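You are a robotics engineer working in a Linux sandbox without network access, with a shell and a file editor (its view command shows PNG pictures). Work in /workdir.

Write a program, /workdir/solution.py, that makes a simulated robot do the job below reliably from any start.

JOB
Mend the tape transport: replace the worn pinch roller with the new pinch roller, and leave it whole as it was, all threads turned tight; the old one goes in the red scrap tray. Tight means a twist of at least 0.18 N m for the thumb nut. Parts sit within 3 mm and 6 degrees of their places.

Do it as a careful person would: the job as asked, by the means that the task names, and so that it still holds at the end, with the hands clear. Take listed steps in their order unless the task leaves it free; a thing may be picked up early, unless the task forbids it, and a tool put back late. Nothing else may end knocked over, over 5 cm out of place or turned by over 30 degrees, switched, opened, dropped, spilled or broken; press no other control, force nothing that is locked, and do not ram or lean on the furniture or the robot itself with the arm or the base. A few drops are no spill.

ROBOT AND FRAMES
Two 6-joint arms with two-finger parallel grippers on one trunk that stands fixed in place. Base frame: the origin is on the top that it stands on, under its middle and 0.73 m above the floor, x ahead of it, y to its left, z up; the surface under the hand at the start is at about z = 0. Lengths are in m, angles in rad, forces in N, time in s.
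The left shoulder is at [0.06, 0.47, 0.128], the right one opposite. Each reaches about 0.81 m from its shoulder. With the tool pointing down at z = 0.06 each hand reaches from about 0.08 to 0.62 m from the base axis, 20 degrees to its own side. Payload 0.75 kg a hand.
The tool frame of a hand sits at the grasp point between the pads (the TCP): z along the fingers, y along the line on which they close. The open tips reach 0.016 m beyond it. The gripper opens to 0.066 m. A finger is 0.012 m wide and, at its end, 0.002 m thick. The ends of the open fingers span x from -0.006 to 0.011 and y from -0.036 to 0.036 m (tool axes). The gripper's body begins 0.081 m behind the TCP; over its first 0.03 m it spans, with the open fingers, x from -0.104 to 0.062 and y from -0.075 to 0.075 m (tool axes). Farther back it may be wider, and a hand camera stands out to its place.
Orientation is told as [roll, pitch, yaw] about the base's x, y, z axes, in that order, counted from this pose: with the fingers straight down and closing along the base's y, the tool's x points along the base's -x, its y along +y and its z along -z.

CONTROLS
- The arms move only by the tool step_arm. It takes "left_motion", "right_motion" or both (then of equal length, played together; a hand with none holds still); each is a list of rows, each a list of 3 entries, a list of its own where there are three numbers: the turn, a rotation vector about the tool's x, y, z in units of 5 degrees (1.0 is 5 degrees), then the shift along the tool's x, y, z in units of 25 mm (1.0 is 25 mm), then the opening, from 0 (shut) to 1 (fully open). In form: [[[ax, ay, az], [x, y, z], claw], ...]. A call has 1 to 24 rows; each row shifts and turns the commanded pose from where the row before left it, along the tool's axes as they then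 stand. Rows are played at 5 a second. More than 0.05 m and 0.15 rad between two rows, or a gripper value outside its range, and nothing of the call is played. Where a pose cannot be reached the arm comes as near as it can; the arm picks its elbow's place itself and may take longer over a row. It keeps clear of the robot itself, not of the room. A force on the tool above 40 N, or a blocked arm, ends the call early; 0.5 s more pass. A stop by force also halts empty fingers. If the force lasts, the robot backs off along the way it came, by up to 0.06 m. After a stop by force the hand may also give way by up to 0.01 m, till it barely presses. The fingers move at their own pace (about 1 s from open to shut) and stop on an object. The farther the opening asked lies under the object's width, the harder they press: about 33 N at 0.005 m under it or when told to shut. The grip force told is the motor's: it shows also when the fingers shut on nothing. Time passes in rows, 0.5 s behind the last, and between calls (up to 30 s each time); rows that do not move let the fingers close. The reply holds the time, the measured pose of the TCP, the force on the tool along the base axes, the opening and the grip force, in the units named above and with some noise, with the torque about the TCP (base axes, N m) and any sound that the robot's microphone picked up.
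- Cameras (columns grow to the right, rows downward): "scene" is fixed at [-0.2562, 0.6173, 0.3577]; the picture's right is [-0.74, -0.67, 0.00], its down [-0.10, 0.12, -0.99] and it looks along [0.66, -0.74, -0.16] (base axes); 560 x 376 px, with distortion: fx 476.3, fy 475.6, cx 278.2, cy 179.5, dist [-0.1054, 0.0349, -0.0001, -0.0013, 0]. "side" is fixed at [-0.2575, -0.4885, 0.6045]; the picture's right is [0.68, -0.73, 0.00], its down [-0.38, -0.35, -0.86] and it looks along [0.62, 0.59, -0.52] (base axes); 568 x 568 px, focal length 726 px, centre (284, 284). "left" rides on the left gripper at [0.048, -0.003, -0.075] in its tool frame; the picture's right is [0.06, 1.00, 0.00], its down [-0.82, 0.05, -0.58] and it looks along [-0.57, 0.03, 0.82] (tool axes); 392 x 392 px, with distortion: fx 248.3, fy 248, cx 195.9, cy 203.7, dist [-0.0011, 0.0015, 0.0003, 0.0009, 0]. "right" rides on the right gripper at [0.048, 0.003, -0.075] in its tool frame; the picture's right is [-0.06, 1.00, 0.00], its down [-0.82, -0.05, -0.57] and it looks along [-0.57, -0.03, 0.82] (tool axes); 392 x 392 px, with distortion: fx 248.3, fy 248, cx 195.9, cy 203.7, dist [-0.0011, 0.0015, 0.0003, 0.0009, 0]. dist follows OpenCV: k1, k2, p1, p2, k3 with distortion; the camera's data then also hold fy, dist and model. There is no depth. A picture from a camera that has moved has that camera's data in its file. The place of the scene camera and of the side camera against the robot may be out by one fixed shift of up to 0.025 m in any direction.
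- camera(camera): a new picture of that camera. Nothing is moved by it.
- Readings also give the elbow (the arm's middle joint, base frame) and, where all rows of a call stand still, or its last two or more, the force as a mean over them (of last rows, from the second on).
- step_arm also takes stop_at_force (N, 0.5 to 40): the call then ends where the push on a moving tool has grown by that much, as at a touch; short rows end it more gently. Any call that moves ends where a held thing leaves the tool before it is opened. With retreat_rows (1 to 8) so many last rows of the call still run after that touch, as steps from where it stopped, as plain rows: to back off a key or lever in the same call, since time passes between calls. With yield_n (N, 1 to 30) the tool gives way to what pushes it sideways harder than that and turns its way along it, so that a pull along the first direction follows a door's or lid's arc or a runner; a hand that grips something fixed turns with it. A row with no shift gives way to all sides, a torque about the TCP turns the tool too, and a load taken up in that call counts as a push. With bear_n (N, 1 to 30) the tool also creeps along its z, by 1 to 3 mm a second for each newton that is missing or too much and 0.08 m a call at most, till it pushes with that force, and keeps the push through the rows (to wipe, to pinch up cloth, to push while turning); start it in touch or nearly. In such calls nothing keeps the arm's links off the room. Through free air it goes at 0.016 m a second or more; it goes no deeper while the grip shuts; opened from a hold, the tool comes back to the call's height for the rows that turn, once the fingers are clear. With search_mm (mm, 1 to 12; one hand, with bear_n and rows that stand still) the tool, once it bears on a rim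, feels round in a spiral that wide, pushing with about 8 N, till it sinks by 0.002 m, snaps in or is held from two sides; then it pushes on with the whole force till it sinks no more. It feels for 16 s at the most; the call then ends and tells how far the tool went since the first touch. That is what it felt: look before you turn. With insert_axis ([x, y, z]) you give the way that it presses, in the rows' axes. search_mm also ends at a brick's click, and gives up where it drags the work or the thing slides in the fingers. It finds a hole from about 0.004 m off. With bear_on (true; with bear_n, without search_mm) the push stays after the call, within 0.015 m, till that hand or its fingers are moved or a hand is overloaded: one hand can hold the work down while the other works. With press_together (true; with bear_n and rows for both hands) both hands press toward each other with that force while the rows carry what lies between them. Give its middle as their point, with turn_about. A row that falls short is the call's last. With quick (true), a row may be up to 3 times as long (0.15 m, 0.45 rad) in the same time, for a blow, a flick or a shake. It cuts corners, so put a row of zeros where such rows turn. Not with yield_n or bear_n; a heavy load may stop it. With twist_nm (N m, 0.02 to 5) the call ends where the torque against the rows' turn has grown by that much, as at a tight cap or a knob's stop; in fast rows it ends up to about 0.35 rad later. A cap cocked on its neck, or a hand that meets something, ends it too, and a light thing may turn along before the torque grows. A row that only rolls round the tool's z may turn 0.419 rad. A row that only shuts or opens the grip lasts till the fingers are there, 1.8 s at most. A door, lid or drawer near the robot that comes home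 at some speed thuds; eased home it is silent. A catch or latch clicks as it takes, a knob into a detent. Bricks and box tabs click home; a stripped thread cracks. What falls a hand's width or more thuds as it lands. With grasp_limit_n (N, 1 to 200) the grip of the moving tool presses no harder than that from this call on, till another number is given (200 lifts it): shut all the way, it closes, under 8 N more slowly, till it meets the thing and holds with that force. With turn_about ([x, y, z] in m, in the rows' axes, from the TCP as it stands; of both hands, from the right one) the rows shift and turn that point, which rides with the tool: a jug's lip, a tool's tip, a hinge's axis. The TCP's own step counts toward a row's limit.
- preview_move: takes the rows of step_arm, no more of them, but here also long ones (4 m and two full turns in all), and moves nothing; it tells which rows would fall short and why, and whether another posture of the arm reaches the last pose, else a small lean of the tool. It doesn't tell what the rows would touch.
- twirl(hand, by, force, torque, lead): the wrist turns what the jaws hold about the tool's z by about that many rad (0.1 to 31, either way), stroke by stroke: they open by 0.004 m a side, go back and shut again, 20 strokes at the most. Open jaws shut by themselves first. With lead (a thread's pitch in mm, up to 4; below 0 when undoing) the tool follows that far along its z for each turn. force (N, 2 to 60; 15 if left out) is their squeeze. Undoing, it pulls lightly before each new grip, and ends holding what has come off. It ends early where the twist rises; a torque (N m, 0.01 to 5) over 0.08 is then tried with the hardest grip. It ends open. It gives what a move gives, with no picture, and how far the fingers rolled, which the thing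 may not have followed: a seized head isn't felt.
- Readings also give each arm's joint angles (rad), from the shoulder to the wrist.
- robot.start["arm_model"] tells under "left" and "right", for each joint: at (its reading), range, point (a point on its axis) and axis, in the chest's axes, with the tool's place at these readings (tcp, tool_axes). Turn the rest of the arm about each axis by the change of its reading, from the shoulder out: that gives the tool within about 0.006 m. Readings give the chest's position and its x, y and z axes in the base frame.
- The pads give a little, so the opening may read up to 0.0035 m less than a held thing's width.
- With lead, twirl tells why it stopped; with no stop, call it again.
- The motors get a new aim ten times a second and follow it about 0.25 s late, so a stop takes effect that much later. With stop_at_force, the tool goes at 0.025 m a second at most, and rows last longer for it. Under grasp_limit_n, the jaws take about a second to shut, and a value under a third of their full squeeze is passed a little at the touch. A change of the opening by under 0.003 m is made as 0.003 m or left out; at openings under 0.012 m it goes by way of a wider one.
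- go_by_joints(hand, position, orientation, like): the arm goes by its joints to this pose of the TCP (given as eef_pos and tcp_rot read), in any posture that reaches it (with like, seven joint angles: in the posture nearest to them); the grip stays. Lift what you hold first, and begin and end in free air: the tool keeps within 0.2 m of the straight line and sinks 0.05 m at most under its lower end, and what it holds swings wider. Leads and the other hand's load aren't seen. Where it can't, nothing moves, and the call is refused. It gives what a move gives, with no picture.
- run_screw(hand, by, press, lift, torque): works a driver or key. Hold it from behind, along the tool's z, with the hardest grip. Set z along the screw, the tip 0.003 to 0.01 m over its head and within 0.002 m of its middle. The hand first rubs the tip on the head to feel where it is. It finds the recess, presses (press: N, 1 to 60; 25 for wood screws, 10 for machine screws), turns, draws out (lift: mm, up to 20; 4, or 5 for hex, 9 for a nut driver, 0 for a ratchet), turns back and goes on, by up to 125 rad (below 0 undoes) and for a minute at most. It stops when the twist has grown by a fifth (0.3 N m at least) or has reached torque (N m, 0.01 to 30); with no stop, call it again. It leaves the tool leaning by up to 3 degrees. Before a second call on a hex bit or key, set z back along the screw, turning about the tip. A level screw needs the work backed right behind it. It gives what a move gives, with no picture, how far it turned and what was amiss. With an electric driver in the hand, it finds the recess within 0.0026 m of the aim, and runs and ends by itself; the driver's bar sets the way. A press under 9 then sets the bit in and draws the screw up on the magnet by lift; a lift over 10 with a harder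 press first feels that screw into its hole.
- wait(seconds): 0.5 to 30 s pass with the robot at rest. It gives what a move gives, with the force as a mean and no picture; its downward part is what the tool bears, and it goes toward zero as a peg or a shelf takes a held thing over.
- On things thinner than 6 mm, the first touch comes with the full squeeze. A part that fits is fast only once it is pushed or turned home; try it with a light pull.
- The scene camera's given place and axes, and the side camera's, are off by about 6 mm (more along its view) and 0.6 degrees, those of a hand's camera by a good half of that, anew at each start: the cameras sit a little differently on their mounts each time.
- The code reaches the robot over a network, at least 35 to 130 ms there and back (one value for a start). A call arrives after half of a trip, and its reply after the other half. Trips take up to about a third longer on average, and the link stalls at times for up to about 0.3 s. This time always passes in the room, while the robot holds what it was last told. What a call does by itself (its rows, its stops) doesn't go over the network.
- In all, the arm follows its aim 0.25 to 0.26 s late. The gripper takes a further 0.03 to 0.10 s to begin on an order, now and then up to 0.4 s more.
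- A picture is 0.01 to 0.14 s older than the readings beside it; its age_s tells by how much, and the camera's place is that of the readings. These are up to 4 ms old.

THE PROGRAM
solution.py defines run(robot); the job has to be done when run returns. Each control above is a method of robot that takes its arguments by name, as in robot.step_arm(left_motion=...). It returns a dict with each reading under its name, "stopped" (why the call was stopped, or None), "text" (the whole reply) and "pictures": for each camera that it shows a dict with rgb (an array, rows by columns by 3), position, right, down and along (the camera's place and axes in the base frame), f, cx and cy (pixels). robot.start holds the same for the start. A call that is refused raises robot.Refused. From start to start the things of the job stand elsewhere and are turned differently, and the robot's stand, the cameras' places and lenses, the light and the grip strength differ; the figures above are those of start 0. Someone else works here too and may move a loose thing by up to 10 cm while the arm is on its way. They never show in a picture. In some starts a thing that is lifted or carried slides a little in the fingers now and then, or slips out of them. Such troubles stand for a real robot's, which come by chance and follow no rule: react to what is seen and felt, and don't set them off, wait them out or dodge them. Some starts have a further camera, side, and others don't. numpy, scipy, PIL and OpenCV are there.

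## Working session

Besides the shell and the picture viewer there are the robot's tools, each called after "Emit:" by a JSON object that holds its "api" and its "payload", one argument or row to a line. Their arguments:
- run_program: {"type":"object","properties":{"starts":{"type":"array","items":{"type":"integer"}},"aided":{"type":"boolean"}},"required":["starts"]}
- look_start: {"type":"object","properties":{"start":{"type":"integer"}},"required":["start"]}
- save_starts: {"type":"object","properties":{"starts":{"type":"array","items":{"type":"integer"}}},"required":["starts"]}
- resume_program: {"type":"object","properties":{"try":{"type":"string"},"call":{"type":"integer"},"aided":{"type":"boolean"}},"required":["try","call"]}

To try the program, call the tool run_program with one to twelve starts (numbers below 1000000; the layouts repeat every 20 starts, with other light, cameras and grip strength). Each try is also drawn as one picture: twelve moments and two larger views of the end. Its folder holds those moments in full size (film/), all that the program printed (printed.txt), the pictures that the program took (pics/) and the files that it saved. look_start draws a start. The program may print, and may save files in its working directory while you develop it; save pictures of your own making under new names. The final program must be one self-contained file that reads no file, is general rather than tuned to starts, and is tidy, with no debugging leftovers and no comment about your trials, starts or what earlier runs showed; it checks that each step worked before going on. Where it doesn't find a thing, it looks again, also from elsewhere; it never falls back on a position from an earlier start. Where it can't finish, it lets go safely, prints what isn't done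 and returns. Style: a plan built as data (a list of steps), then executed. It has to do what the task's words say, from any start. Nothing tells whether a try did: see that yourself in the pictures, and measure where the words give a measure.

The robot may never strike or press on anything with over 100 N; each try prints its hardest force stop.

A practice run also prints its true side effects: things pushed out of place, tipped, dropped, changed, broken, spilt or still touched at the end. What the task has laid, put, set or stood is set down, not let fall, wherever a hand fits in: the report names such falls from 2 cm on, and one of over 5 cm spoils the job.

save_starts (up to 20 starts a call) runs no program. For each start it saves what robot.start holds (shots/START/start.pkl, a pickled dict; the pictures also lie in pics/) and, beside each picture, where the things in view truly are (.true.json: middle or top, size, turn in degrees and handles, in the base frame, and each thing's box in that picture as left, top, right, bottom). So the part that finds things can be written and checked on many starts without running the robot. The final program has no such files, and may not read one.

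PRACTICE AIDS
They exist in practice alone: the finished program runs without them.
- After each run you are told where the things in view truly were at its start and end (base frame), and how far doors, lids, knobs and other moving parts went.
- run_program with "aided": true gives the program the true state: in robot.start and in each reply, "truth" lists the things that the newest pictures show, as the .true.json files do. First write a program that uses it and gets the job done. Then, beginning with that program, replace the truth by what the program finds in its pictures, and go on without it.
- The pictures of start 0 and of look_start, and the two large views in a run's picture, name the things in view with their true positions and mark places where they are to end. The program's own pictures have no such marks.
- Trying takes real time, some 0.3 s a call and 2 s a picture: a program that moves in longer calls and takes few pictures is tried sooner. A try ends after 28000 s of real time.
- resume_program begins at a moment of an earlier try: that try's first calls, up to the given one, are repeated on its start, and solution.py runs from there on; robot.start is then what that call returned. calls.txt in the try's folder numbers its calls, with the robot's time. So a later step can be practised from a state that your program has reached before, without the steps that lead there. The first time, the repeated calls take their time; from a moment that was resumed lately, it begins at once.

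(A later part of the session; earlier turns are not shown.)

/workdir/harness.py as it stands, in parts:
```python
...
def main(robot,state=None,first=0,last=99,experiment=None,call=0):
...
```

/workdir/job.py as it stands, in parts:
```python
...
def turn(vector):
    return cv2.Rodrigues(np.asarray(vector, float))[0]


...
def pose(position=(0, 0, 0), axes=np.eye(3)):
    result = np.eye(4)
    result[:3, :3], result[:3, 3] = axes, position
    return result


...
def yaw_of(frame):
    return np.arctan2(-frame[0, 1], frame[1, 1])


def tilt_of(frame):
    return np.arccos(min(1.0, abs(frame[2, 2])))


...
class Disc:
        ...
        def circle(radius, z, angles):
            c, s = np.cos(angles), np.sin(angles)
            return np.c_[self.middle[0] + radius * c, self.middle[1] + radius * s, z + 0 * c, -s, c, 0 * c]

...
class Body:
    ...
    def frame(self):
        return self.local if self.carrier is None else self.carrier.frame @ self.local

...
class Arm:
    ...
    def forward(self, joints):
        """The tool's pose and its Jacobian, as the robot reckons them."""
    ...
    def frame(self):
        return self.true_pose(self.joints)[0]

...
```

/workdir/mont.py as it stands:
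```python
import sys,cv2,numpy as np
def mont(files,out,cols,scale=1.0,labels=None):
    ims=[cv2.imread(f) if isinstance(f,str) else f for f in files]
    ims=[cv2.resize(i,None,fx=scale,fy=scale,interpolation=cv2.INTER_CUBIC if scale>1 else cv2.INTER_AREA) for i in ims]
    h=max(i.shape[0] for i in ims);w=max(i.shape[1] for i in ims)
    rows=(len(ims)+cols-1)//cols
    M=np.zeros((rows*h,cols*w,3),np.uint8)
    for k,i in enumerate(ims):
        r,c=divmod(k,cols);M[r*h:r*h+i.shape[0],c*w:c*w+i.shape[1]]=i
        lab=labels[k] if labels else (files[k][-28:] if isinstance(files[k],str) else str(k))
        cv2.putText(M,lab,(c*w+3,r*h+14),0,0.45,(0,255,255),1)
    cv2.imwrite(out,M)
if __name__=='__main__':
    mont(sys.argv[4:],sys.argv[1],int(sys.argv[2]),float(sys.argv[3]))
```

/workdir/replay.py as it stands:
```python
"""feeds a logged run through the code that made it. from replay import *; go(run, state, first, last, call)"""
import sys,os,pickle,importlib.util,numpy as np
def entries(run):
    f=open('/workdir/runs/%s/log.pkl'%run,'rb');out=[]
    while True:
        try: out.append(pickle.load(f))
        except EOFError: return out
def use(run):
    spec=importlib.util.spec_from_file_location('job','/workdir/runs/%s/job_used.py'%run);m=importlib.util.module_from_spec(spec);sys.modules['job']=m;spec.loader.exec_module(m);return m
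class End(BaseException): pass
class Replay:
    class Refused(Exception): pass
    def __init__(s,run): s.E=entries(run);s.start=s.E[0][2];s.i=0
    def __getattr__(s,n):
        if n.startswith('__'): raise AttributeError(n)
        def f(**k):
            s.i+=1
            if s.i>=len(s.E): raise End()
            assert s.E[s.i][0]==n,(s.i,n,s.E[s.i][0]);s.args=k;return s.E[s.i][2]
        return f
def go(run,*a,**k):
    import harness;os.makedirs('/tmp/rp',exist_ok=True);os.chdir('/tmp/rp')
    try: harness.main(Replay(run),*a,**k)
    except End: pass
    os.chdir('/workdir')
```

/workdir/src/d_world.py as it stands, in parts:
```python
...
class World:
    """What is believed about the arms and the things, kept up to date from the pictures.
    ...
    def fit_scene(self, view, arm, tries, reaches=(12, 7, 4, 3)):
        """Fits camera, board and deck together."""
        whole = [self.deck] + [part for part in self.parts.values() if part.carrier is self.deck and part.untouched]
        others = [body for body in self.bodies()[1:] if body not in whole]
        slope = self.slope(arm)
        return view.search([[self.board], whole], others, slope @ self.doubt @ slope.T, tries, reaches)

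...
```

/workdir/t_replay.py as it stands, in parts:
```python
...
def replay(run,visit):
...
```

```bash
cd /workdir; awk '{n=substr($1,2)+0} n>=118 && n<=150' runs/013_start2/log.txt | cut -c1-200; echo; awk '{n=substr($1,2)+0} n>=434 && n<=444' runs/013_start2/log.txt | cut -c1-200; cat pic.py
```

```text
c118 t214   touch True tool [ -0.2 -82.9 130.7] Fz -1
c118 t214  turned True out 6.435 w 2.888 strain Nm -0.16 tz -0.04 open 26.0
c120 t218  look r sup 0.84 b22 d116/142   tool [ -1.9 -83.6 139.3] w-2.89 deck [0.4 0.4] -0.1 (335 40 foot 9 yaw -90 tilt 0)
c124 t225   touch True tool [ -0.1 -82.7 136.2] Fz -1
c124 t225  turned True out 7.353 w 2.886 strain Nm -0.17 tz 0.01 open 26.0
c124 t225  comes_off R right nut
c125 t226   touch True tool [ -0.2 -83.1 138.6] Fz 9
c126 t227   touch True tool [ -0.4 -83.1 143.6] Fz -2
c127 t228   touch True tool [ -0.3 -83.1 144.1] Fz -2
c127 t228  lift R right nut True
c129 t229   look r sup 0.94 b12 d137/146   tool [ -1.1 -83.6 152.5] w2.88 deck [0.5 0.1] -0.1 (335 40 foot 9 yaw -90 tilt 0)
c129 t229   held right nut True sup 1.00/46 local [ 0.5 -0.2 19.2] tilt 0.7 at [ -1.  -83.3 133.3] 0.3 open 26.0 (334 -44 foot 133 yaw 25 tilt 1)
c129 t229  === STEP 6 lay_aside right nut
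c129 t229  take R right nut
c129 t229  park R right nut .
c129 t229   set_down R right nut .
c132 t239    look r sup 0.52 b17 d0/0 WIDE PUZZLING tool [-128.  -248.1   45.1] w-1.11 deck [0.5 0.1] -0.1 (335 40 foot 9 yaw -90 tilt 0)
c132 t239    held right nut True sup 0.98/46 local [ 0.6 -0.2 18.9] tilt 0.7 at [-128.4 -248.    26.1] 0.8 open 26.0 (207 -208 foot 25 yaw 160 tilt 1)
c132 t239    TROUBLE the transport is not where it was
c132 t239  recover
c134 t244   look r sup 0.98 b59 d33/35   tool [-127.1 -251.   181.8] w-1.10 deck [1.2 0.4] -0.5 (335 40 foot 9 yaw -90 tilt 0)
c134 t244   held right nut True sup 1.00/46 local [ 0.4 -0.2 19.4] tilt 0.8 at [-127.3 -250.7  162.4] 1.3 open 26.0 (206 -209 foot 162 yaw 160 tilt 2)
c134 t244  take R right nut
c134 t244  park R right nut .
c134 t244   set_down R right nut .
c136 t247    look r sup 0.58 b18 d0/0 WIDE PUZZLING tool [-124.8 -251.7   40.1] w-1.10 deck [1.2 0.4] -0.5 (335 40 foot 9 yaw -90 tilt 0)
c136 t247    held right nut True sup 0.91/46 local [ 0.5 -0.2 19.1] tilt 0.8 at [-125.4 -252.    21. ] 1.1 open 26.0 (209 -211 foot 21 yaw 160 tilt 1)
c136 t247    TROUBLE the transport is not where it was
c136 t247  recover
c138 t252   look r sup 0.98 b57 d27/29   tool [-124.5 -253.6  181.6] w-1.09 deck [1.9 0.3] -0.8 (335 40 foot 9 yaw -90 tilt 0)
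c138 t252   held right nut True sup 1.00/46 local [ 0.4 -0.2 19.4] tilt 0.9 at [-125.  -253.8  162.2] 1.1 open 26.0 (208 -212 foot 162 yaw 161 tilt 1)
c138 t252  take R right nut
c138 t252  park R right nut .
c138 t252   set_down R right nut .
c140 t255    look r sup 0.58 b18 d0/0 WIDE PUZZLING tool [-125.7 -251.7   39.2] w-1.10 deck [1.9 0.3] -0.8 (335 40 foot 9 yaw -90 tilt 0)
c140 t255    held right nut True sup 0.93/46 local [ 0.6 -0.1 19. ] tilt 0.8 at [-126.3 -251.9   20.2] 1.1 open 26.0 (207 -211 foot 20 yaw 160 tilt 0)
c140 t255    TROUBLE the transport is not where it was
c140 t255  recover
c142 t260   look r sup 0.99 b58 d23/24   tool [-126.3 -252.4  181.4] w-1.09 deck [2.2 0.3] -1.0 (335 40 foot 9 yaw -90 tilt 0)
c142 t260   held right nut True sup 0.98/46 local [ 0.4 -0.2 19.4] tilt 0.9 at [-126.8 -252.5  162. ] 1.0 open 26.0 (205 -210 foot 161 yaw 161 tilt 1)
c142 t260  take R right nut
c142 t260  park R right nut .
c142 t260   set_down R right nut .
c144 t263    look r sup 0.61 b20 d0/0   tool [-126.3 -253.7   39.9] w-1.09 deck [2.2 0.2] -1.0 (335 40 foot 9 yaw -90 tilt 0)
c144 t263    held right nut True sup 0.89/46 local [ 0.6 -0.2 19. ] tilt 0.8 at [-127.  -254.    20.9] 1.2 open 26.0 (206 -211 foot 20 yaw 161 tilt 1)
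c146 t266    touch True tool [-124.3 -250.9   28.6] Fz -18
c146 t266    let_go R right nut board
c147 t267     touch True tool [-124.5 -250.6   28.4] Fz -13
c149 t269    look r sup 0.98 b49 d0/0   tool [-124.  -250.1   69.6] w-1.09 deck [2.3 0.3] -1.0 (335 40 foot 9 yaw -90 tilt 0)
c149 t269    accept right nut True [(0.9, 62)] [ 212.  -206.7    8.2] (208 -209 foot 9 yaw 160 tilt 0) col 0.27 -0.76 -2.14
c149 t269  === STEP 7 lay_aside cover
c149 t269  take L cover
c149 t269   surround L cover 0.003

c434 t629  check_seated R right spacer 0.0025
c435 t629   look r sup 0.88 b8 d79/91   tool [  3.1 -83.1 142.4] w-0.97 deck [0.  0.4] -0.5 (335 40 foot 9 yaw -90 tilt 0)
c435 t629   gap right spacer 0.2 sup 0.96/50 (335 -42 foot 85 yaw -91 tilt 0)
c435 t629  === STEP 18 put_on left spacer
c435 t629  bring left spacer .
c435 t629   spot L left spacer
c438 t634    look l sup 0.96 b69 d7/8   tool [-127.4  240.    80.7] w0.88 deck [-0.2  0. ] -0.5 (335 40 foot 9 yaw -90 tilt 0)
c438 t634    accept left spacer True [(1.0, 47)] [210.2 281.2   7.9] (208 280 foot 9 yaw -90 tilt 0) col -0.80 0.94 -1.40
c438 t634   take L left spacer
c438 t634    surround L left spacer 0.003
c440 t636     look l sup 0.58 b18 d0/0 WIDE PUZZLING tool [-127.3  239.3   48.1] w0.88 deck [-0.2  0. ] -0.5 (335 40 foot 9 yaw -90 tilt 0)
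c440 t636     TROUBLE the transport is not where it was
c440 t636  recover
c441 t638   touch True tool [-126.9  239.8   47.8] Fz -14
c443 t642   look l sup 0.98 b74 d44/46   tool [-125.8  241.6  183.1] w0.89 deck [ 0.3 -0.6] 0.0 (335 40 foot 9 yaw -90 tilt 0)
c443 t642  bring left spacer .
c443 t642   spot L left spacer
"python3 pic.py RUN first_call cols scale crop(x0,y0,x1,y1 or -) calls..."
import sys,cv2,numpy as np
from replay import entries
from mont import mont
run,first,cols,k,crop=sys.argv[1],int(sys.argv[2]),int(sys.argv[3]),float(sys.argv[4]),sys.argv[5]
E=entries(run);ims=[];lab=[]
for c in sys.argv[6:]:
    i=int(c)-first
    while E[i][0]!='camera': i-=1
    im=E[i][2]['pictures'][E[i][1]['camera']]['rgb'][::-1,::-1,::-1]
    if crop!='-': x0,y0,x1,y1=map(int,crop.split(','));im=im[y0:y1,x0:x1]
    ims.append(np.uint8(255*(im/255.)**.75));lab.append(str(i+first))
mont(ims,'v/a.png',cols,k,lab)
```

```bash
cd /workdir; for s in 0 2 3 5 7 8 11 13 16 18; do echo "#### $s"; grep -E 'PUZZ|WIDE' runs/013_start$s/log.txt | cut -c1-170 | head -14; done
```

```text
#### 0
c4 t6  look r sup 0.97 b66 d205/214 WIDE  tool [-111.4 -184.2  228.7] w-1.18 deck [ 0.5 -0. ] -0.0 (335 90 foot 9 yaw -90 tilt 0)
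c9 t16  look l sup 0.99 b69 d155/158 WIDE  tool [-101.5  201.8  229.1] w0.73 deck [ 0.3 -0.4] 0.0 (335 90 foot 9 yaw -90 tilt 0)
c503 t670     look l sup 0.62 b25 d0/0 WIDE  tool [-128.6  179.6   49.3] w0.86 deck [-1.3  0.4] -0.7 (334 91 foot 9 yaw -91 tilt 0)
c573 t748     look l sup 0.66 b33 d0/0 WIDE  tool [-129.6  236.8   51. ] w0.68 deck [-1.2  0.5] -0.7 (334 90 foot 9 yaw -91 tilt 0)
#### 2
c4 t7  look r sup 0.97 b71 d185/194 WIDE  tool [-112.  -195.2  232.3] w-1.10 deck [0.7 0.5] -0.1 (335 40 foot 9 yaw -90 tilt 0)
c9 t17  look l sup 0.98 b69 d166/170 WIDE  tool [-100.   199.5  226.5] w0.91 deck [ 0.5 -0.2] 0.1 (335 40 foot 9 yaw -90 tilt 0)
c132 t239    look r sup 0.52 b17 d0/0 WIDE PUZZLING tool [-128.  -248.1   45.1] w-1.11 deck [0.5 0.1] -0.1 (335 40 foot 9 yaw -90 tilt 0)
c136 t247    look r sup 0.58 b18 d0/0 WIDE PUZZLING tool [-124.8 -251.7   40.1] w-1.10 deck [1.2 0.4] -0.5 (335 40 foot 9 yaw -90 tilt 0)
c140 t255    look r sup 0.58 b18 d0/0 WIDE PUZZLING tool [-125.7 -251.7   39.2] w-1.10 deck [1.9 0.3] -0.8 (335 40 foot 9 yaw -90 tilt 0)
c440 t636     look l sup 0.58 b18 d0/0 WIDE PUZZLING tool [-127.3  239.3   48.1] w0.88 deck [-0.2  0. ] -0.5 (335 40 foot 9 yaw -90 tilt 0)
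c453 t651     look l sup 0.47 b18 d0/0 WIDE PUZZLING tool [-124.1  239.7   55.2] w0.87 deck [ 0.1 -0.9] -0.1 (335 40 foot 9 yaw -90 tilt 0)
#### 3
c4 t7  look r sup 0.97 b103 d204/213 WIDE  tool [-133.8 -187.9  233.2] w-1.29 deck [0.9 0.5] -0.0 (335 90 foot 9 yaw -90 tilt 0)
c9 t16  look l sup 0.97 b62 d158/164 WIDE  tool [-99.8 202.3 229.1] w0.71 deck [ 0.5 -0. ] 0.0 (335 90 foot 9 yaw -90 tilt 0)
c618 t858     look l sup 0.69 b22 d0/0 WIDE  tool [-125.3  301.6   27.7] w0.37 deck [-1.1 -2.3] -0.4 (334 88 foot 9 yaw -90 tilt 0)
#### 5
c4 t8  look r sup 0.96 b42 d141/148 WIDE  tool [ -92.9 -198.7  217.7] w-1.21 deck [ 0.3 -0.4] 0.1 (335 190 foot 9 yaw -90 tilt 0)
c9 t18  look l sup 0.97 b65 d153/160 WIDE  tool [-100.8  201.   229.6] w0.43 deck [ 0.5 -0.5] 0.1 (335 190 foot 9 yaw -90 tilt 0)
c127 t240    look l sup 0.42 b16 d2/16 WIDE PUZZLING tool [-129.6  219.2   40.2] w0.25 deck [ 0.4 -0.2] -0.1 (335 190 foot 9 yaw -90 tilt 0)
c131 t248    look l sup 0.59 b16 d1/2 WIDE  tool [-130.3  221.4   37.1] w0.27 deck [ 0.4 -0.3] -0.1 (335 190 foot 9 yaw -90 tilt 0)
c167 t298    look l sup 0.56 b22 d0/9 WIDE PUZZLING tool [-127.5  159.3   38.6] w0.68 deck [0.2 0.1] -0.2 (335 190 foot 9 yaw -90 tilt 0)
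c171 t306    look l sup 0.67 b25 d3/12 WIDE  tool [-130.4  161.4   38.2] w0.68 deck [ 1.9 -0.9] -0.6 (335 190 foot 9 yaw -90 tilt 0)
c318 t485     look r sup 0.61 b10 d12/12 WIDE  tool [-126.9 -175.9   30.4] w-1.24 deck [-2.1 -1.3] 1.5 (335 190 foot 9 yaw -90 tilt 0)
c391 t575     look l sup 0.89 b21 d10/10 WIDE  tool [-125.8  160.6   28.5] w0.68 deck [ 1.  -0.1] -0.3 (335 190 foot 9 yaw -90 tilt 0)
#### 7
c4 t7  look r sup 0.97 b71 d217/224 WIDE  tool [-112.5 -197.5  233.5] w-1.14 deck [ 0.5 -0.1] -0.2 (335 90 foot 9 yaw -90 tilt 0)
c9 t16  look l sup 0.98 b63 d166/170 WIDE  tool [-94.4 200.3 227.1] w0.79 deck [ 0.4 -0.5] 0.0 (335 90 foot 9 yaw -90 tilt 0)
c84 t147   look l sup 0.96 b15 d382/400 WIDE  tool [ -5.3 -32.1 179. ] w1.26 deck [ -5.8 -17.5] 8.3 (329 70 foot 9 yaw -82 tilt 0)
#### 8
c4 t6  look r sup 0.95 b62 d259/275 WIDE  tool [ -94.1 -193.9  231.1] w-1.10 deck [0.3 0.7] -0.0 (335 140 foot 9 yaw -90 tilt 0)
c9 t15  look l sup 0.98 b67 d160/165 WIDE  tool [-101.8  200.7  229.9] w0.69 deck [0.3 0. ] 0.1 (335 140 foot 9 yaw -90 tilt 0)
#### 11
c4 t8  look r sup 0.98 b68 d156/160 WIDE  tool [ -95.9 -202.9  221.6] w-1.19 deck [ 0.1 -0.9] -0.1 (335 190 foot 9 yaw -90 tilt 0)
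c9 t18  look l sup 0.95 b64 d172/185 WIDE  tool [-100.3  200.1  230.4] w0.45 deck [ 0.4 -0.8] 0.1 (335 190 foot 9 yaw -90 tilt 0)
#### 13
c4 t7  look r sup 0.97 b69 d194/201 WIDE  tool [ -95.4 -200.1  231.7] w-1.09 deck [0.2 0.1] -0.1 (335 90 foot 9 yaw -90 tilt 0)
c9 t16  look l sup 0.96 b68 d147/156 WIDE  tool [-99.3 200.3 226.2] w0.82 deck [ 0.4 -0.4] 0.0 (335 90 foot 9 yaw -90 tilt 0)
#### 16
c4 t6  look r sup 0.97 b68 d126/132 WIDE  tool [-106.  -208.6  229.2] w-1.14 deck [0.4 0.2] 0.1 (335 90 foot 9 yaw -90 tilt 0)
c9 t16  look l sup 0.99 b60 d156/159 WIDE  tool [-100.4  200.9  227.4] w0.83 deck [ 0.4 -0.2] 0.1 (335 90 foot 9 yaw -90 tilt 0)
c84 t140    look l sup 0.57 b17 d0/0 WIDE PUZZLING tool [-129.4  298.3   35. ] w0.42 deck [ 0.3 -0.1] -0.1 (335 90 foot 9 yaw -90 tilt 0)
c88 t148    look l sup 0.65 b20 d0/0 WIDE  tool [-129.7  299.3   37.7] w0.45 deck [ 0.4 -0.1] -0.1 (335 90 foot 9 yaw -90 tilt 0)
c94 t159    look l sup 0.62 b20 d0/0 WIDE  tool [-131.   299.4   36.8] w0.46 deck [ 0.4 -0.2] -0.1 (335 90 foot 9 yaw -90 tilt 0)
c100 t170    look l sup 0.66 b21 d0/0 WIDE  tool [-131.1  299.6   36.9] w0.46 deck [ 0.4 -0.2] -0.1 (335 90 foot 9 yaw -90 tilt 0)
c106 t180    look l sup 0.67 b20 d0/0 WIDE  tool [-131.1  298.9   34.4] w0.46 deck [ 0.4 -0.2] -0.1 (335 90 foot 9 yaw -90 tilt 0)
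#### 18
c4 t7  look r sup 0.94 b58 d184/199 WIDE  tool [ -97.5 -203.8  231.3] w-1.04 deck [0.7 0. ] -0.1 (335 40 foot 9 yaw -90 tilt 0)
c9 t17  look l sup 0.98 b68 d165/170 WIDE  tool [-100.3  197.8  228.2] w0.96 deck [ 0.6 -0.4] 0.1 (335 40 foot 9 yaw -90 tilt 0)
c173 t306    look l sup 0.34 b11 d0/1 WIDE PUZZLING tool [-125.1  238.7   41.7] w0.93 deck [ 0.  -0.1] 0.1 (335 40 foot 9 yaw -90 tilt 0)
c201 t343    look r sup 0.50 b15 d0/3 WIDE PUZZLING tool [-126.1 -180.    42.7] w-1.09 deck [-0.3 -0.2] 0.1 (335 40 foot 9 yaw -90 tilt 0)
c446 t642     look r sup 0.62 b26 d0/0 WIDE  tool [-123.6 -183.9   50. ] w-1.09 deck [-1.2  1.4] -0.8 (334 41 foot 9 yaw -91 tilt 0)
c528 t726     look l sup 0.52 b24 d0/1 WIDE PUZZLING tool [-130.3  237.    47.8] w0.93 deck [-0.7  0.5] -1.3 (334 41 foot 9 yaw -91 tilt 0)
c540 t741     look l sup 0.67 b26 d0/0 WIDE  tool [-127.5  236.8   55.8] w0.95 deck [-0.8 -0.2] -0.7 (334 41 foot 9 yaw -91 tilt 0)
```

```bash
cd /workdir; cat replay.py; cat t_find.py | head -40; cat mont.py
```

```text
"""feeds a logged run through the code that made it. from replay import *; go(run, state, first, last, call)"""
import sys,os,pickle,importlib.util,numpy as np
def entries(run):
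    f=open('/workdir/runs/%s/log.pkl'%run,'rb');out=[]
    while True:
        try: out.append(pickle.load(f))
        except EOFError: return out
def use(run):
    spec=importlib.util.spec_from_file_location('job','/workdir/runs/%s/job_used.py'%run);m=importlib.util.module_from_spec(spec);sys.modules['job']=m;spec.loader.exec_module(m);return m
class End(BaseException): pass
class Replay:
    class Refused(Exception): pass
    def __init__(s,run): s.E=entries(run);s.start=s.E[0][2];s.i=0
    def __getattr__(s,n):
        if n.startswith('__'): raise AttributeError(n)
        def f(**k):
            s.i+=1
            if s.i>=len(s.E): raise End()
            assert s.E[s.i][0]==n,(s.i,n,s.E[s.i][0]);s.args=k;return s.E[s.i][2]
        return f
def go(run,*a,**k):
    import harness;os.makedirs('/tmp/rp',exist_ok=True);os.chdir('/tmp/rp')
    try: harness.main(Replay(run),*a,**k)
    except End: pass
    os.chdir('/workdir')
import sys,pickle,time,json,glob
from job import *
from mont import mont
np.set_printoptions(precision=3,suppress=True,linewidth=200)
def draw(view,fits,k=1):
    im=view.rgb[...,::-1].copy();im=cv2.resize(im,None,fx=k,fy=k,interpolation=cv2.INTER_CUBIC)
    for f in fits:
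        for u,g in zip(f.pixels,f.hits): cv2.circle(im,tuple(np.round((u+.5)*k-.5).astype(int).tolist()),1,(0,255,0) if g else (0,0,255),-1)
    return cv2.rotate(im,cv2.ROTATE_180)
class R:
    def __init__(s,n): s.start=pickle.load(open('shots/%d/start.pkl'%n,'rb'))
    def camera(s,camera): return s.start
if __name__=='__main__':
  ims=[]
  for n in range(20):
    for h in('left','right'):
        r=R(n);A={k:Arm(r,k) for k in('left','right')};W=World(A);t=time.time();v=A[h].picture();ok=W.find_transport(v,A[h])
        f=W.fit_scene(v,A[h],1);print(n,h,ok,W.deck.frame[:3,3],round(yaw_of(W.deck.frame),3),round(f.support,2),f.hits[f.owners==2].sum(),'mount',A[h].mount is not A[h].told_mount,round(time.time()-t,1))
        if n<6: ims.append(draw(v,[f]))
  mont(ims,'v/a.png',4)
import sys,cv2,numpy as np
def mont(files,out,cols,scale=1.0,labels=None):
    ims=[cv2.imread(f) if isinstance(f,str) else f for f in files]
    ims=[cv2.resize(i,None,fx=scale,fy=scale,interpolation=cv2.INTER_CUBIC if scale>1 else cv2.INTER_AREA) for i in ims]
    h=max(i.shape[0] for i in ims);w=max(i.shape[1] for i in ims)
    rows=(len(ims)+cols-1)//cols
    M=np.zeros((rows*h,cols*w,3),np.uint8)
    for k,i in enumerate(ims):
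        r,c=divmod(k,cols);M[r*h:r*h+i.shape[0],c*w:c*w+i.shape[1]]=i
        lab=labels[k] if labels else (files[k][-28:] if isinstance(files[k],str) else str(k))
        cv2.putText(M,lab,(c*w+3,r*h+14),0,0.45,(0,255,255),1)
    cv2.imwrite(out,M)
if __name__=='__main__':
    mont(sys.argv[4:],sys.argv[1],int(sys.argv[2]),float(sys.argv[3]))
```

```bash
cd /workdir; awk '{n=substr($1,2)+0} n>=76 && n<=110' runs/013_start16/log.txt | cut -c1-200; echo; awk '{n=substr($1,2)+0} n>=122 && n<=138' runs/013_start5/log.txt | cut -c1-200
```

```text
c76 t128   touch True tool [ -1.6  81.1 133.8] Fz -2
c76 t128  turned True out 7.366 w 2.897 strain Nm 0.06 tz -0.03 open 26.2
c76 t128  comes_off L left nut
c77 t130   touch True tool [ -1.8  81.2 136.5] Fz 12
c78 t131   touch True tool [ -3.2  81.9 139.6] Fz 11
c79 t132   touch True tool [ -2.8  81.1 141. ] Fz 6
c79 t132  lift L left nut True
c81 t133   look l sup 0.90 b17 d122/138   tool [ -2.5  82.2 149.4] w2.90 deck [ 0.3 -0.1] -0.1 (335 90 foot 9 yaw -90 tilt 0)
c81 t133   held left nut True sup 0.96/45 local [ 0.7 -0.2 16.7] tilt 0.7 at [ -2.1  81.9 132.7] 0.2 open 26.2 (333 172 foot 132 yaw 44 tilt 1)
c81 t133  === STEP 4 lay_aside left nut
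c81 t133  take L left nut
c81 t133  park L left nut .
c81 t133   set_down L left nut .
c84 t140    look l sup 0.57 b17 d0/0 WIDE PUZZLING tool [-129.4  298.3   35. ] w0.42 deck [ 0.3 -0.1] -0.1 (335 90 foot 9 yaw -90 tilt 0)
c84 t140    held left nut True sup 0.95/44 local [ 0.7  0.1 16.4] tilt 0.7 at [-130.1  298.2   18.5] 1.4 open 26.2 (207 388 foot 17 yaw -76 tilt 1)
c84 t140    TROUBLE the transport is not where it was
c84 t140  recover
c86 t145   look l sup 1.00 b63 d0/0   tool [-131.3  299.4  182.9] w0.47 deck [ 0.4 -0.1] -0.1 (335 90 foot 9 yaw -90 tilt 0)
c86 t145   held left nut True sup 0.95/44 local [ 0.5  0.2 16.9] tilt 0.6 at [-131.5  299.3  166. ] 1.3 open 26.2 (204 389 foot 165 yaw -76 tilt 1)
c86 t145  take L left nut
c86 t145  park L left nut .
c86 t145   set_down L left nut .
c88 t148    look l sup 0.65 b20 d0/0 WIDE  tool [-129.7  299.3   37.7] w0.45 deck [ 0.4 -0.1] -0.1 (335 90 foot 9 yaw -90 tilt 0)
c88 t148    held left nut True sup 0.91/44 local [ 0.7  0.1 16.5] tilt 0.6 at [-130.8  299.6   21.3] 2.0 open 26.2 (206 390 foot 19 yaw -76 tilt 1)
c90 t151     !! stopped in row 4 (left hand): the force on the tool passed its limit at 43 N (the readings are from after the stop); the commanded pose is now the measured one
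c90 t151    touch False tool [-129.6  300.2   27.4] Fz 0
c90 t151    TROUBLE the left arm was stopped: stopped in row 4 (left hand): the force on the tool passed its limit at 43 N (the readings are from after the stop); the commanded pose is now the measure
c90 t151  recover
c92 t156   look l sup 1.00 b61 d0/0   tool [-130.9  301.3  180.5] w0.47 deck [ 0.4 -0.1] -0.1 (335 90 foot 9 yaw -90 tilt 0)
c92 t156   held left nut True sup 1.00/44 local [ 0.5  0.2 16.9] tilt 0.5 at [-131.2  301.6  163.6] 0.2 open 26.2 (205 392 foot 162 yaw -76 tilt 1)
c92 t156  take L left nut
c92 t156  park L left nut .
c92 t156   set_down L left nut .
c94 t159    look l sup 0.62 b20 d0/0 WIDE  tool [-131.   299.4   36.8] w0.46 deck [ 0.4 -0.2] -0.1 (335 90 foot 9 yaw -90 tilt 0)
c94 t159    held left nut True sup 0.91/44 local [ 0.7  0.1 16.5] tilt 0.5 at [-132.   299.6   20.4] 1.7 open 26.2 (205 390 foot 18 yaw -76 tilt 1)
c96 t162     !! stopped in row 4 (left hand): the force on the tool passed its limit at 47 N (the readings are from after the stop); the commanded pose is now the measured one
c96 t162    touch False tool [-127.7  299.8   27.5] Fz 0
c96 t162    TROUBLE the left arm was stopped: stopped in row 4 (left hand): the force on the tool passed its limit at 47 N (the readings are from after the stop); the commanded pose is now the measure
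c96 t162  recover
c98 t166   look l sup 1.00 b61 d0/0   tool [-128.   300.8  179.8] w0.46 deck [ 0.4 -0.2] -0.1 (335 90 foot 9 yaw -90 tilt 0)
c98 t166   held left nut True sup 0.98/44 local [ 0.5  0.2 16.9] tilt 0.5 at [-128.4  301.1  162.9] 0.2 open 26.2 (208 391 foot 162 yaw -76 tilt 1)
c98 t166  take L left nut
c98 t166  park L left nut .
c98 t166   set_down L left nut .
c100 t170    look l sup 0.66 b21 d0/0 WIDE  tool [-131.1  299.6   36.9] w0.46 deck [ 0.4 -0.2] -0.1 (335 90 foot 9 yaw -90 tilt 0)
c100 t170    held left nut True sup 0.91/44 local [ 0.6  0.2 16.5] tilt 0.5 at [-132.2  300.    20.4] 2.0 open 26.2 (205 390 foot 18 yaw -76 tilt 1)
c102 t173     !! stopped in row 4 (left hand): the force on the tool passed its limit at 40 N (the readings are from after the stop); the commanded pose is now the measured one
c102 t173    touch False tool [-128.9  299.1   27.2] Fz 0
c102 t173    TROUBLE the left arm was stopped: stopped in row 4 (left hand): the force on the tool passed its limit at 40 N (the readings are from after the stop); the commanded pose is now the measur
c102 t173  recover
c104 t177   look l sup 1.00 b61 d0/0   tool [-127.5  300.2  181.6] w0.47 deck [ 0.4 -0.2] -0.1 (335 90 foot 9 yaw -90 tilt 0)
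c104 t177   held left nut True sup 0.98/44 local [ 0.5  0.2 16.9] tilt 0.5 at [-127.8  300.5  164.7] 0.3 open 26.2 (208 390 foot 163 yaw -76 tilt 1)
c104 t177  take L left nut
c104 t177  park L left nut .
c104 t177   set_down L left nut .
c106 t180    look l sup 0.67 b20 d0/0 WIDE  tool [-131.1  298.9   34.4] w0.46 deck [ 0.4 -0.2] -0.1 (335 90 foot 9 yaw -90 tilt 0)
c106 t180    held left nut True sup 0.89/44 local [ 0.6  0.2 16.6] tilt 0.5 at [-132.2  299.1   17.8] 2.0 open 26.2 (205 389 foot 16 yaw -76 tilt 1)
c108 t184     !! stopped in row 5 (left hand): the force on the tool passed its limit at 48 N (the readings are from after the stop); the commanded pose is now the measured one
c108 t184    touch False tool [-130.   301.4   27.4] Fz 0
c108 t184    TROUBLE the left arm was stopped: stopped in row 5 (left hand): the force on the tool passed its limit at 48 N (the readings are from after the stop); the commanded pose is now the measur

c122 t232   touch True tool [  0.2 -78.  144.6] Fz 6
c122 t232  lift L right nut True
c124 t233   look l sup 0.88 b27 d227/262   tool [ -2.1 -76.8 153.5] w2.89 deck [ 0.4 -0.2] -0.1 (335 190 foot 9 yaw -90 tilt 0)
c124 t233   held right nut True sup 1.00/46 local [ 0.7  0.4 19.8] tilt 0.7 at [ -2.4 -77.1 133.8] 0.9 open 26.0 (332 112 foot 133 yaw 38 tilt 1)
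c124 t233  === STEP 6 lay_aside right nut
c124 t233  take L right nut
c124 t233  park L right nut .
c124 t233   set_down L right nut .
c127 t240    look l sup 0.42 b16 d2/16 WIDE PUZZLING tool [-129.6  219.2   40.2] w0.25 deck [ 0.4 -0.2] -0.1 (335 190 foot 9 yaw -90 tilt 0)
c127 t240    held right nut True sup 1.00/45 local [ 0.8  0.2 19.3] tilt 0.7 at [-130.4  219.3   20.9] 1.0 open 26.0 (206 409 foot 20 yaw -82 tilt 1)
c127 t240    TROUBLE the transport is not where it was
c127 t240  recover
c129 t245   look l sup 1.00 b69 d0/0   tool [-131.2  219.6  183.1] w0.26 deck [ 0.4 -0.3] -0.1 (335 190 foot 9 yaw -90 tilt 0)
c129 t245   held right nut True sup 1.00/45 local [ 0.7  0.3 19.6] tilt 0.8 at [-131.4  219.6  163.5] 1.1 open 26.0 (204 409 foot 163 yaw -82 tilt 1)
c129 t245  take L right nut
c129 t245  park L right nut .
c129 t245   set_down L right nut .
c131 t248    look l sup 0.59 b16 d1/2 WIDE  tool [-130.3  221.4   37.1] w0.27 deck [ 0.4 -0.3] -0.1 (335 190 foot 9 yaw -90 tilt 0)
c131 t248    held right nut True sup 0.95/44 local [ 0.8  0.2 19.2] tilt 0.8 at [-131.5  221.9   18. ] 2.0 open 26.0 (205 411 foot 16 yaw -82 tilt 2)
c133 t251    touch True tool [-128.6  220.7   27.2] Fz -26
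c133 t251    let_go L right nut board
c134 t252      !! stopped in row 3 (left hand): the force on the tool passed its limit at 49 N (the readings are from after the stop); the commanded pose is now the measured one
c134 t252     touch False tool [-127.7  224.8   27.5] Fz 0
c136 t254    look l sup 1.00 b52 d0/0   tool [-127.8  224.4   67.6] w0.24 deck [ 0.4 -0.4] -0.1 (335 190 foot 9 yaw -90 tilt 0)
c136 t254    accept right nut True [(0.94, 65)] [205.9 409.4   8.4] (207 411 foot 9 yaw -83 tilt 0) col 0.26 -0.49 -2.42
c136 t254  === STEP 7 lay_aside cover
c136 t254  take L cover
c136 t254   surround L cover 0.003
c138 t260    look l sup 0.97 b39 d187/195   tool [ -1.5   4.2 127.9] w2.37 deck [ 0.1 -0.2] -0.3 (335 190 foot 9 yaw -90 tilt 0)
```

```bash
cd /workdir; cat > viewfit.py <<'EOF'
"""python3 viewfit.py RUN calls... : replays a run and draws the scene fits (and locate fits) at these camera calls; keeps (view, world copy) in /tmp/vf_RUN_call.pkl"""
import sys,os,pickle,copy,cv2,numpy as np
import replay
def grab(run,calls):
    job=replay.use(run);import harness
    E=replay.entries(run)
    import glob
    sts=sorted((pickle.load(open(f,'rb'))[0],int(f[-6:-4])) for f in glob.glob('/workdir/runs/%s/state_*.pkl'%run))
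    got={}
    old=job.World.look
    def look(self,arm):
        rs={k:a.robot for k,a in self.arms.items()}
        n=harness.L.n+1
        if n in calls:
            for a in self.arms.values(): a.robot=None
            before=copy.deepcopy(self)
            for k,a in self.arms.items(): a.robot=rs[k]
        v=old(self,arm)
        if n in calls:
            got[n]=(before,arm.side,E[n][2],v,self.fit_scene(v,arm,1))
            if n==goal[0]: raise replay.End()
        return v
    job.World.look=look
    goal=[0];installed=[0]
    oi=harness.install
    def inst():
        if not installed[0]: oi();installed[0]=1
    harness.install=inst
    for c in sorted(calls):
        if c in got: continue
        n0,i=max(s for s in sts if s[0]<c);goal[0]=c
        r=replay.Replay(run);r.i=n0
        os.makedirs('/tmp/rp',exist_ok=True);os.chdir('/tmp/rp')
        try: harness.main(r,run,i,99)
        except replay.End: pass
        os.chdir('/workdir')
    return got
def draw(view,fits,k=1):
    im=np.uint8(255*(view.rgb[...,::-1]/255.)**.75);im=cv2.resize(im,None,fx=k,fy=k,interpolation=cv2.INTER_CUBIC)
    for f in fits:
        for u,g in zip(f.pixels,f.hits): cv2.circle(im,tuple(np.round((u+.5)*k-.5).astype(int).tolist()),2,(0,255,0) if g else (0,0,255),-1)
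    return cv2.rotate(im,cv2.ROTATE_180)
if __name__=='__main__':
    run=sys.argv[1];calls=list(map(int,sys.argv[2:]));got=grab(run,calls)
    for c in calls: cv2.imwrite('/tmp/vf_%s_%d.png'%(run,c),draw(got[c][3],[got[c][4]]))
EOF
export OMP_NUM_THREADS=1; (python3 viewfit.py 013_start2 132 440 & python3 viewfit.py 013_start16 84 88 & python3 viewfit.py 013_start5 127 167 & python3 viewfit.py 013_start18 173 201; wait) 2>&1 | tail; python3 mont.py v/a.png 4 1 /tmp/vf_013*.png; nproc
```

```text
lay_aside left nut: the transport is not where it was
1
```

View /workdir/v/a.png

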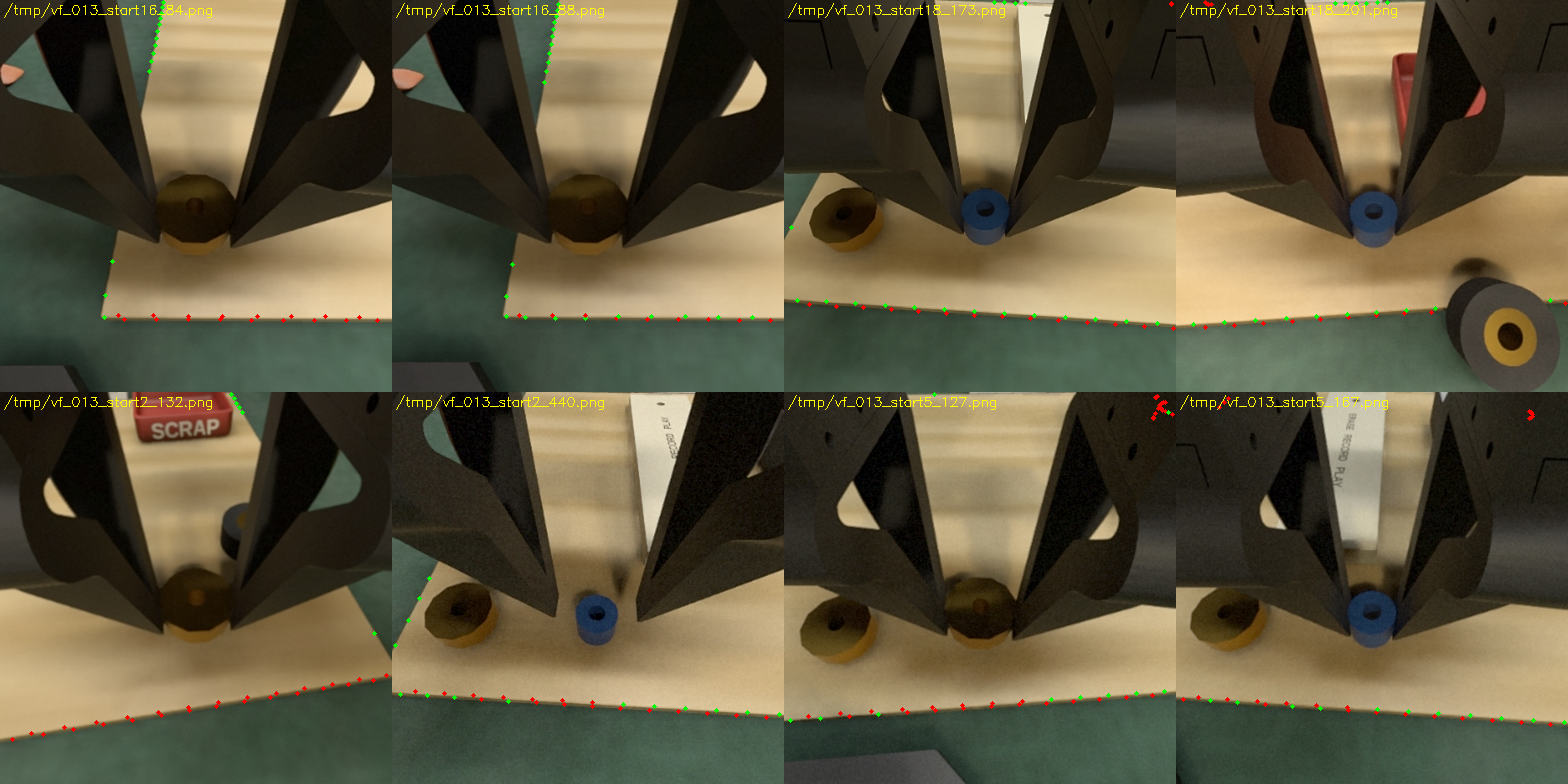

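```bash
cd /workdir; awk '{n=substr($1,2)+0} n>=66 && n<=92' runs/013_start7/log.txt | cut -c1-200; echo;  awk '{n=substr($1,2)+0} n>=340 && n<=385' runs/013_start7/log.txt | cut -c1-180
```

```text
c68 t122   touch True tool [ -0.4  81.3 135.4] Fz -1
c68 t122  turned True out 7.360 w 2.893 strain Nm 0.10 tz 0.06 open 26.2
c68 t122  comes_off L left nut
c69 t124   touch True tool [ -0.5  81.7 139.4] Fz 9
c70 t124   touch True tool [ -1.8  84.1 143.7] Fz 11
c71 t126   touch True tool [ -1.4  84.8 144.5] Fz 6
c71 t126  lift L left nut True
c73 t127   look l sup 0.87 b20 d143/168   tool [ -3.   88.2 152.3] w2.89 deck [ 0.7 -0.6] 0.1 (335 90 foot 9 yaw -90 tilt 0)
c73 t127   held left nut True sup 1.00/44 local [ 0.3 -0.2 18. ] tilt 1.1 at [ -3.   88.2 134.3] 0.3 open 26.2 (331 178 foot 134 yaw 44 tilt 0)
c73 t127  === STEP 4 lay_aside left nut
c73 t127  take L left nut
c73 t127  park L left nut .
c73 t127   set_down L left nut .
c76 t134    look l sup 0.91 b31 d0/0   tool [-129.   299.8   41.8] w0.47 deck [ 0.7 -0.5] 0.1 (335 90 foot 9 yaw -90 tilt 0)
c76 t134    held left nut True sup 0.96/46 local [ 0.1 -0.  20.7] tilt 1.9 at [-129.3  299.6   21.1] 2.5 open 26.2 (206 389 foot 19 yaw -76 tilt 5)
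c77 t136    touch True tool [-128.2  300.9   29.2] Fz -31
c77 t136    let_go L left nut board
c78 t137     touch True tool [-126.8  300.9   27.8] Fz -12
c80 t139    look l sup 0.73 b41 d0/0   tool [-124.7  300.2   69.2] w0.47 deck [ 0.7 -0.6] 0.1 (335 90 foot 9 yaw -90 tilt 0)
c80 t139    accept left nut True [(0.94, 65)] [205.7 391.5   8.5] (207 391 foot 9 yaw -76 tilt 0) col 0.22 -0.87 -2.00
c80 t139  === STEP 5 unscrew right nut
c80 t139  surround L right nut 0.003
c81 t143    !! stopped in row 20 (left hand): the force on the tool passed its limit at 40 N (the readings are from after the stop); the commanded pose is now the measured one
c81 t143   TROUBLE the left arm was stopped: stopped in row 20 (left hand): the force on the tool passed its limit at 40 N (the readings are from after the stop); the commanded pose is now the measure
c81 t143  recover
c82 t145   touch True tool [ -6.4 -54.1 130.8] Fz 17
c84 t147   look l sup 0.96 b15 d382/400 WIDE  tool [ -5.3 -32.1 179. ] w1.26 deck [ -5.8 -17.5] 8.3 (329 70 foot 9 yaw -82 tilt 0)
c84 t147  surround R right nut 0.003
c87 t154   look r sup 0.98 b13 d221/225   tool [  3.1 -80.7 142.2] w-0.62 deck [ -6.1 -19.4] 8.5 (329 70 foot 9 yaw -82 tilt 0)
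c92 t159   look r sup 0.94 b13 d210/224   tool [ -0.4 -82.9 131. ] w-0.61 deck [ -6.1 -19.5] 8.5 (329 70 foot 9 yaw -82 tilt 0)

c344 t501   touch True tool [-12.3 -27.2  90.5] Fz -8
c345 t501   look l sup 0.88 b6 d63/72   tool [-12.1 -27.2  90.5] w1.16 deck [ -6.9 -19.7] 8.3 (329 70 foot 9 yaw -82 tilt 0)
c345 t501   held cap True sup 0.97/31 local [ 1.   0.1 24.4] tilt 0.3 at [-13.  -27.3  66. ] 0.3 open 22.4 (318 41 foot 70 yaw -67 tilt 0)
c345 t501  let_go L cap tape transport
c346 t503   touch True tool [-12.5 -26.8  87.6] Fz -1
c347 t504  check_seated L cap 0.004
c348 t504   look l sup 0.88 b10 d198/226   tool [-12.5 -26.6 129.7] w1.17 deck [ -7.  -19.7] 8.4 (329 70 foot 9 yaw -82 tilt 0)
c348 t504   gap cap 1.2 sup 0.84/51 (319 40 foot 66 yaw -67 tilt 0)
c348 t504  === STEP 14 push_home cap
c348 t504  press L cap 30
c350 t506   look l sup 0.85 b0 d153/180   tool [-10.3 -29.4 121.7] w1.17 deck [ -6.9 -19.7] 8.4 (329 70 foot 9 yaw -82 tilt 0)
c354 t509   look l sup 0.85 b0 d104/122   tool [-10.2 -28.  104.8] w1.17 deck [ -6.9 -19.6] 8.4 (329 70 foot 9 yaw -82 tilt 0)
c355 t511   touch True tool [-10.  -26.5  96.6] Fz -8
c356 t512   touch True tool [ -9.6 -27.   93.8] Fz -10
c357 t514    !! heard: snap
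c357 t514   touch True tool [ -9.7 -26.3  92.6] Fz -26
c358 t515   touch True tool [ -9.8 -26.3  92.6] Fz -33
c359 t516    !! stopped in row 3 (left hand): the force on the tool passed its limit at 40 N (the readings are from after the stop); the commanded pose is now the measured one
c359 t516   touch False tool [ -9.6 -25.5  92.7] Fz -0
c360 t518  check_seated L cap 0.0015
c361 t518   look l sup 0.86 b11 d201/235   tool [ -9.3 -26.3 129.8] w1.16 deck [ -6.8 -19.7] 8.4 (329 70 foot 9 yaw -82 tilt 0)
c361 t518   gap cap 5.5 sup 0.84/51 (319 41 foot 65 yaw -67 tilt 0)
c361 t518  recover
c362 t519   touch True tool [ -9.2 -26.9 132.3] Fz -1
c364 t522   look l sup 0.90 b16 d362/405   tool [ -9.  -27.  179.9] w1.16 deck [ -7.1 -19.9] 8.4 (329 70 foot 9 yaw -82 tilt 0)
c364 t522  press L cap 30
c366 t524   look l sup 0.85 b0 d146/171   tool [-10.8 -28.1 116.6] w1.16 deck [ -7.  -19.7] 8.4 (329 70 foot 9 yaw -82 tilt 0)
c371 t527   look l sup 0.86 b0 d98/114   tool [-10.  -27.6 103.5] w1.16 deck [ -7.  -19.7] 8.4 (329 70 foot 9 yaw -82 tilt 0)
c372 t530   touch True tool [-10.8 -26.7  93.1] Fz -3
c373 t531   touch True tool [-10.7 -26.7  92.2] Fz -9
c374 t532   touch True tool [-10.7 -26.7  92.2] Fz -17
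c375 t533   touch True tool [-10.7 -26.7  92.2] Fz -24
c376 t534    !! stopped in row 3 (left hand): the force on the tool passed its limit at 40 N (the readings are from after the stop); the commanded pose is now the measured one
c376 t534   touch False tool [-10.7 -27.1  92.3] Fz -0
c377 t536  check_seated L cap 0.0015
c378 t536   look l sup 0.85 b12 d196/233   tool [-10.7 -27.  129.8] w1.16 deck [ -7.1 -19.9] 8.4 (329 70 foot 9 yaw -82 tilt 0)
c378 t536   gap cap 5.1 sup 0.82/51 (319 41 foot 65 yaw -67 tilt 0)
c378 t536  recover
c379 t537   touch True tool [-10.4 -26.6 130.6] Fz 7
c381 t540   look l sup 0.88 b16 d358/410   tool [-11.1 -25.4 179.5] w1.17 deck [ -7.1 -19.8] 8.4 (329 70 foot 9 yaw -82 tilt 0)
c381 t540  press L cap 30
c383 t542   look l sup 0.82 b0 d132/161   tool [ -7.5 -29.6 118.1] w1.16 deck [ -7.1 -19.7] 8.4 (329 70 foot 9 yaw -82 tilt 0)
```

```bash
cd /workdir; cat > /tmp/a.py <<'EOF'
import sys;sys.path.insert(0,'/workdir')
import replay,pickle,numpy as np
np.set_printoptions(precision=3,suppress=True,linewidth=200)
run='013_start7';job=replay.use(run);E=replay.entries(run)
n,J=pickle.load(open('runs/%s/state_05.pkl'%run,'rb'));print(n)
a=J.arms['left'];print(a.told[:3,3],a.frame[:3,3],a.errors[:6],a.strain)
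f=a.forward(a.joints+a.strain)[0]
for i,r in enumerate(E[81][1]['left_motion']):
    f=f@job.pose(np.array(r[1])*.025,job.turn(np.radians(np.array(r[0])*5)));print(i+1,f[:3,3],round(job.yaw_of(f),2),round(job.tilt_of(f),3),r[2])
print(E[81][2]['text']);print(E[82][2]['text'])
print(J.arms['right'].frame[:3,3],J.resting)
EOF
python3 /tmp/a.py; ls runs/013_start7 runs/013_start7/film
```

```text
80
[0.215 0.393 0.067] [0.209 0.391 0.068] [-0.032 -0.003 -0.002  0.073  0.014  0.005] [-0.001 -0.018 -0.007  0.003  0.003  0.003]
1 [0.217 0.392 0.081] -0.1 0.099 0.6196969696969696
2 [0.217 0.392 0.099] -0.1 0.101 0.6196969696969696
3 [0.216 0.393 0.116] -0.1 0.102 0.6196969696969696
4 [0.216 0.393 0.134] -0.09 0.103 0.6196969696969696
5 [0.216 0.393 0.152] -0.09 0.104 0.6196969696969696
6 [0.216 0.394 0.159] -0.09 0.104 0.6196969696969696
7 [0.216 0.394 0.16 ] -0.09 0.104 0.6196969696969696
8 [0.224 0.374 0.154] -0.08 0.093 0.6196969696969696
9 [0.235 0.338 0.154] -0.05 0.094 0.6196969696969696
10 [0.246 0.301 0.153] -0.03 0.093 0.6196969696969696
11 [0.257 0.265 0.152] 0.0 0.092 0.6196969696969696
12 [0.266 0.231 0.151] 0.03 0.085 0.6196969696969696
13 [0.276 0.195 0.151] 0.06 0.081 0.6196969696969696
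14 [0.287 0.159 0.15 ] 0.09 0.08 0.6196969696969696
15 [0.297 0.124 0.149] 0.12 0.078 0.6196969696969696
16 [0.308 0.089 0.148] 0.15 0.076 0.6196969696969696
17 [0.318 0.054 0.147] 0.18 0.074 0.6196969696969696
18 [0.328 0.019 0.147] 0.22 0.071 0.6196969696969696
19 [0.333 0.005 0.146] 0.24 0.07 0.6196969696969696
20 [0.334 0.001 0.146] 0.24 0.069 0.6196969696969696
21 [0.333 0.003 0.155] 0.24 0.075 0.6196969696969696
22 [0.333 0.003 0.155] 0.24 0.075 0.6196969696969696
t: 143.4
left_eef_pos: [0.3291, 0.0294, 0.1275]
left_tcp_rot: [0.087, -0.051, 0.216]
left_contact_force: [10.3, -20.3, 2.9]
left_torque: [0.27, 0.13, 0.05]
left_gripper_width: 0.0343
left_grip_force: 0.0
left_joint angles: [1.051, 0.653, 0.0, 0.93, -0.075, 1.627, 1.269]
left_elbow: [0.1739, 0.2711, 0.33]
right_eef_pos: [0.2754, -0.3381, 0.2477]
right_tcp_rot: [-0.089, -0.051, 0.023]
right_contact_force: [0.3, 0.2, 0.2]
right_torque: [-0.01, 0.01, -0.01]
right_gripper_width: 0.066
right_grip_force: 0.0
right_joint angles: [0.63, -0.346, 0.0, 1.864, -0.101, 1.634, 0.604]
right_elbow: [0.023, -0.4969, 0.4299]
left joints allow a turn about the tool's z of: [4.189, -1.745]
chest position: [-0.0, 0.0001, 0.1279]
chest axes: [[1.0, -0.0001, 0.0], [0.0001, 1.0, 0.0], [0.0, 0.0, 1.0]]
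stops so far: 1, the hardest at 40 N
stopped in row 20 (left hand): the force on the tool passed its limit at 40 N (the readings are from after the stop); the commanded pose is now the measured one
t: 144.6
left_eef_pos: [0.3293, 0.0316, 0.1279]
left_tcp_rot: [0.084, -0.056, 0.216]
left_contact_force: [4.0, -3.9, -3.3]
left_mean force: [7.8, -13.83, 0.52]
left_torque: [-0.37, -0.09, -0.05]
left_gripper_width: 0.0462
left_grip_force: 0.1
left_joint angles: [1.051, 0.641, 0.0, 0.953, -0.079, 1.613, 1.267]
left_elbow: [0.1731, 0.2729, 0.3332]
right_eef_pos: [0.2754, -0.338, 0.2477]
right_tcp_rot: [-0.089, -0.051, 0.023]
right_contact_force: [0.7, 0.6, 0.1]
right_mean force: [0.16, 0.19, -0.15]
right_torque: [0.03, 0.01, -0.03]
right_gripper_width: 0.066
right_grip_force: 0.1
right_joint angles: [0.63, -0.346, 0.0, 1.864, -0.101, 1.634, 0.604]
right_elbow: [0.023, -0.4969, 0.4299]
left joints allow a turn about the tool's z of: [4.189, -1.745]
chest position: [-0.0, 0.0001, 0.1279]
chest axes: [[1.0, 0.0, 0.0], [0.0, 1.0, 0.0], [0.0, 0.0, 1.0]]
stops so far: 1, the hardest at 40 N
[ 0.269 -0.329  0.242] {'right'}
runs/013_start7:
calls.txt
film
film.png
job_used.py
log.pkl
log.txt
pics
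printed.txt
solution.py
state_00.pkl
state_01.pkl
state_02.pkl
state_03.pkl
state_04.pkl
state_05.pkl
state_06.pkl
state_07.pkl
state_08.pkl
state_09.pkl
state_10.pkl
state_11.pkl
state_12.pkl
state_13.pkl
state_14.pkl
state_15.pkl
state_16.pkl
state_17.pkl
state_18.pkl
state_19.pkl
state_20.pkl
state_21.pkl
state_22.pkl

runs/013_start7/film:
00_0s.png
01_37s.png
02_85s.png
03_132s.png
04_192s.png
05_303s.png
06_420s.png
07_646s.png
08_756s.png
09_887s.png
10_1095s.png
11_1264s.png
```

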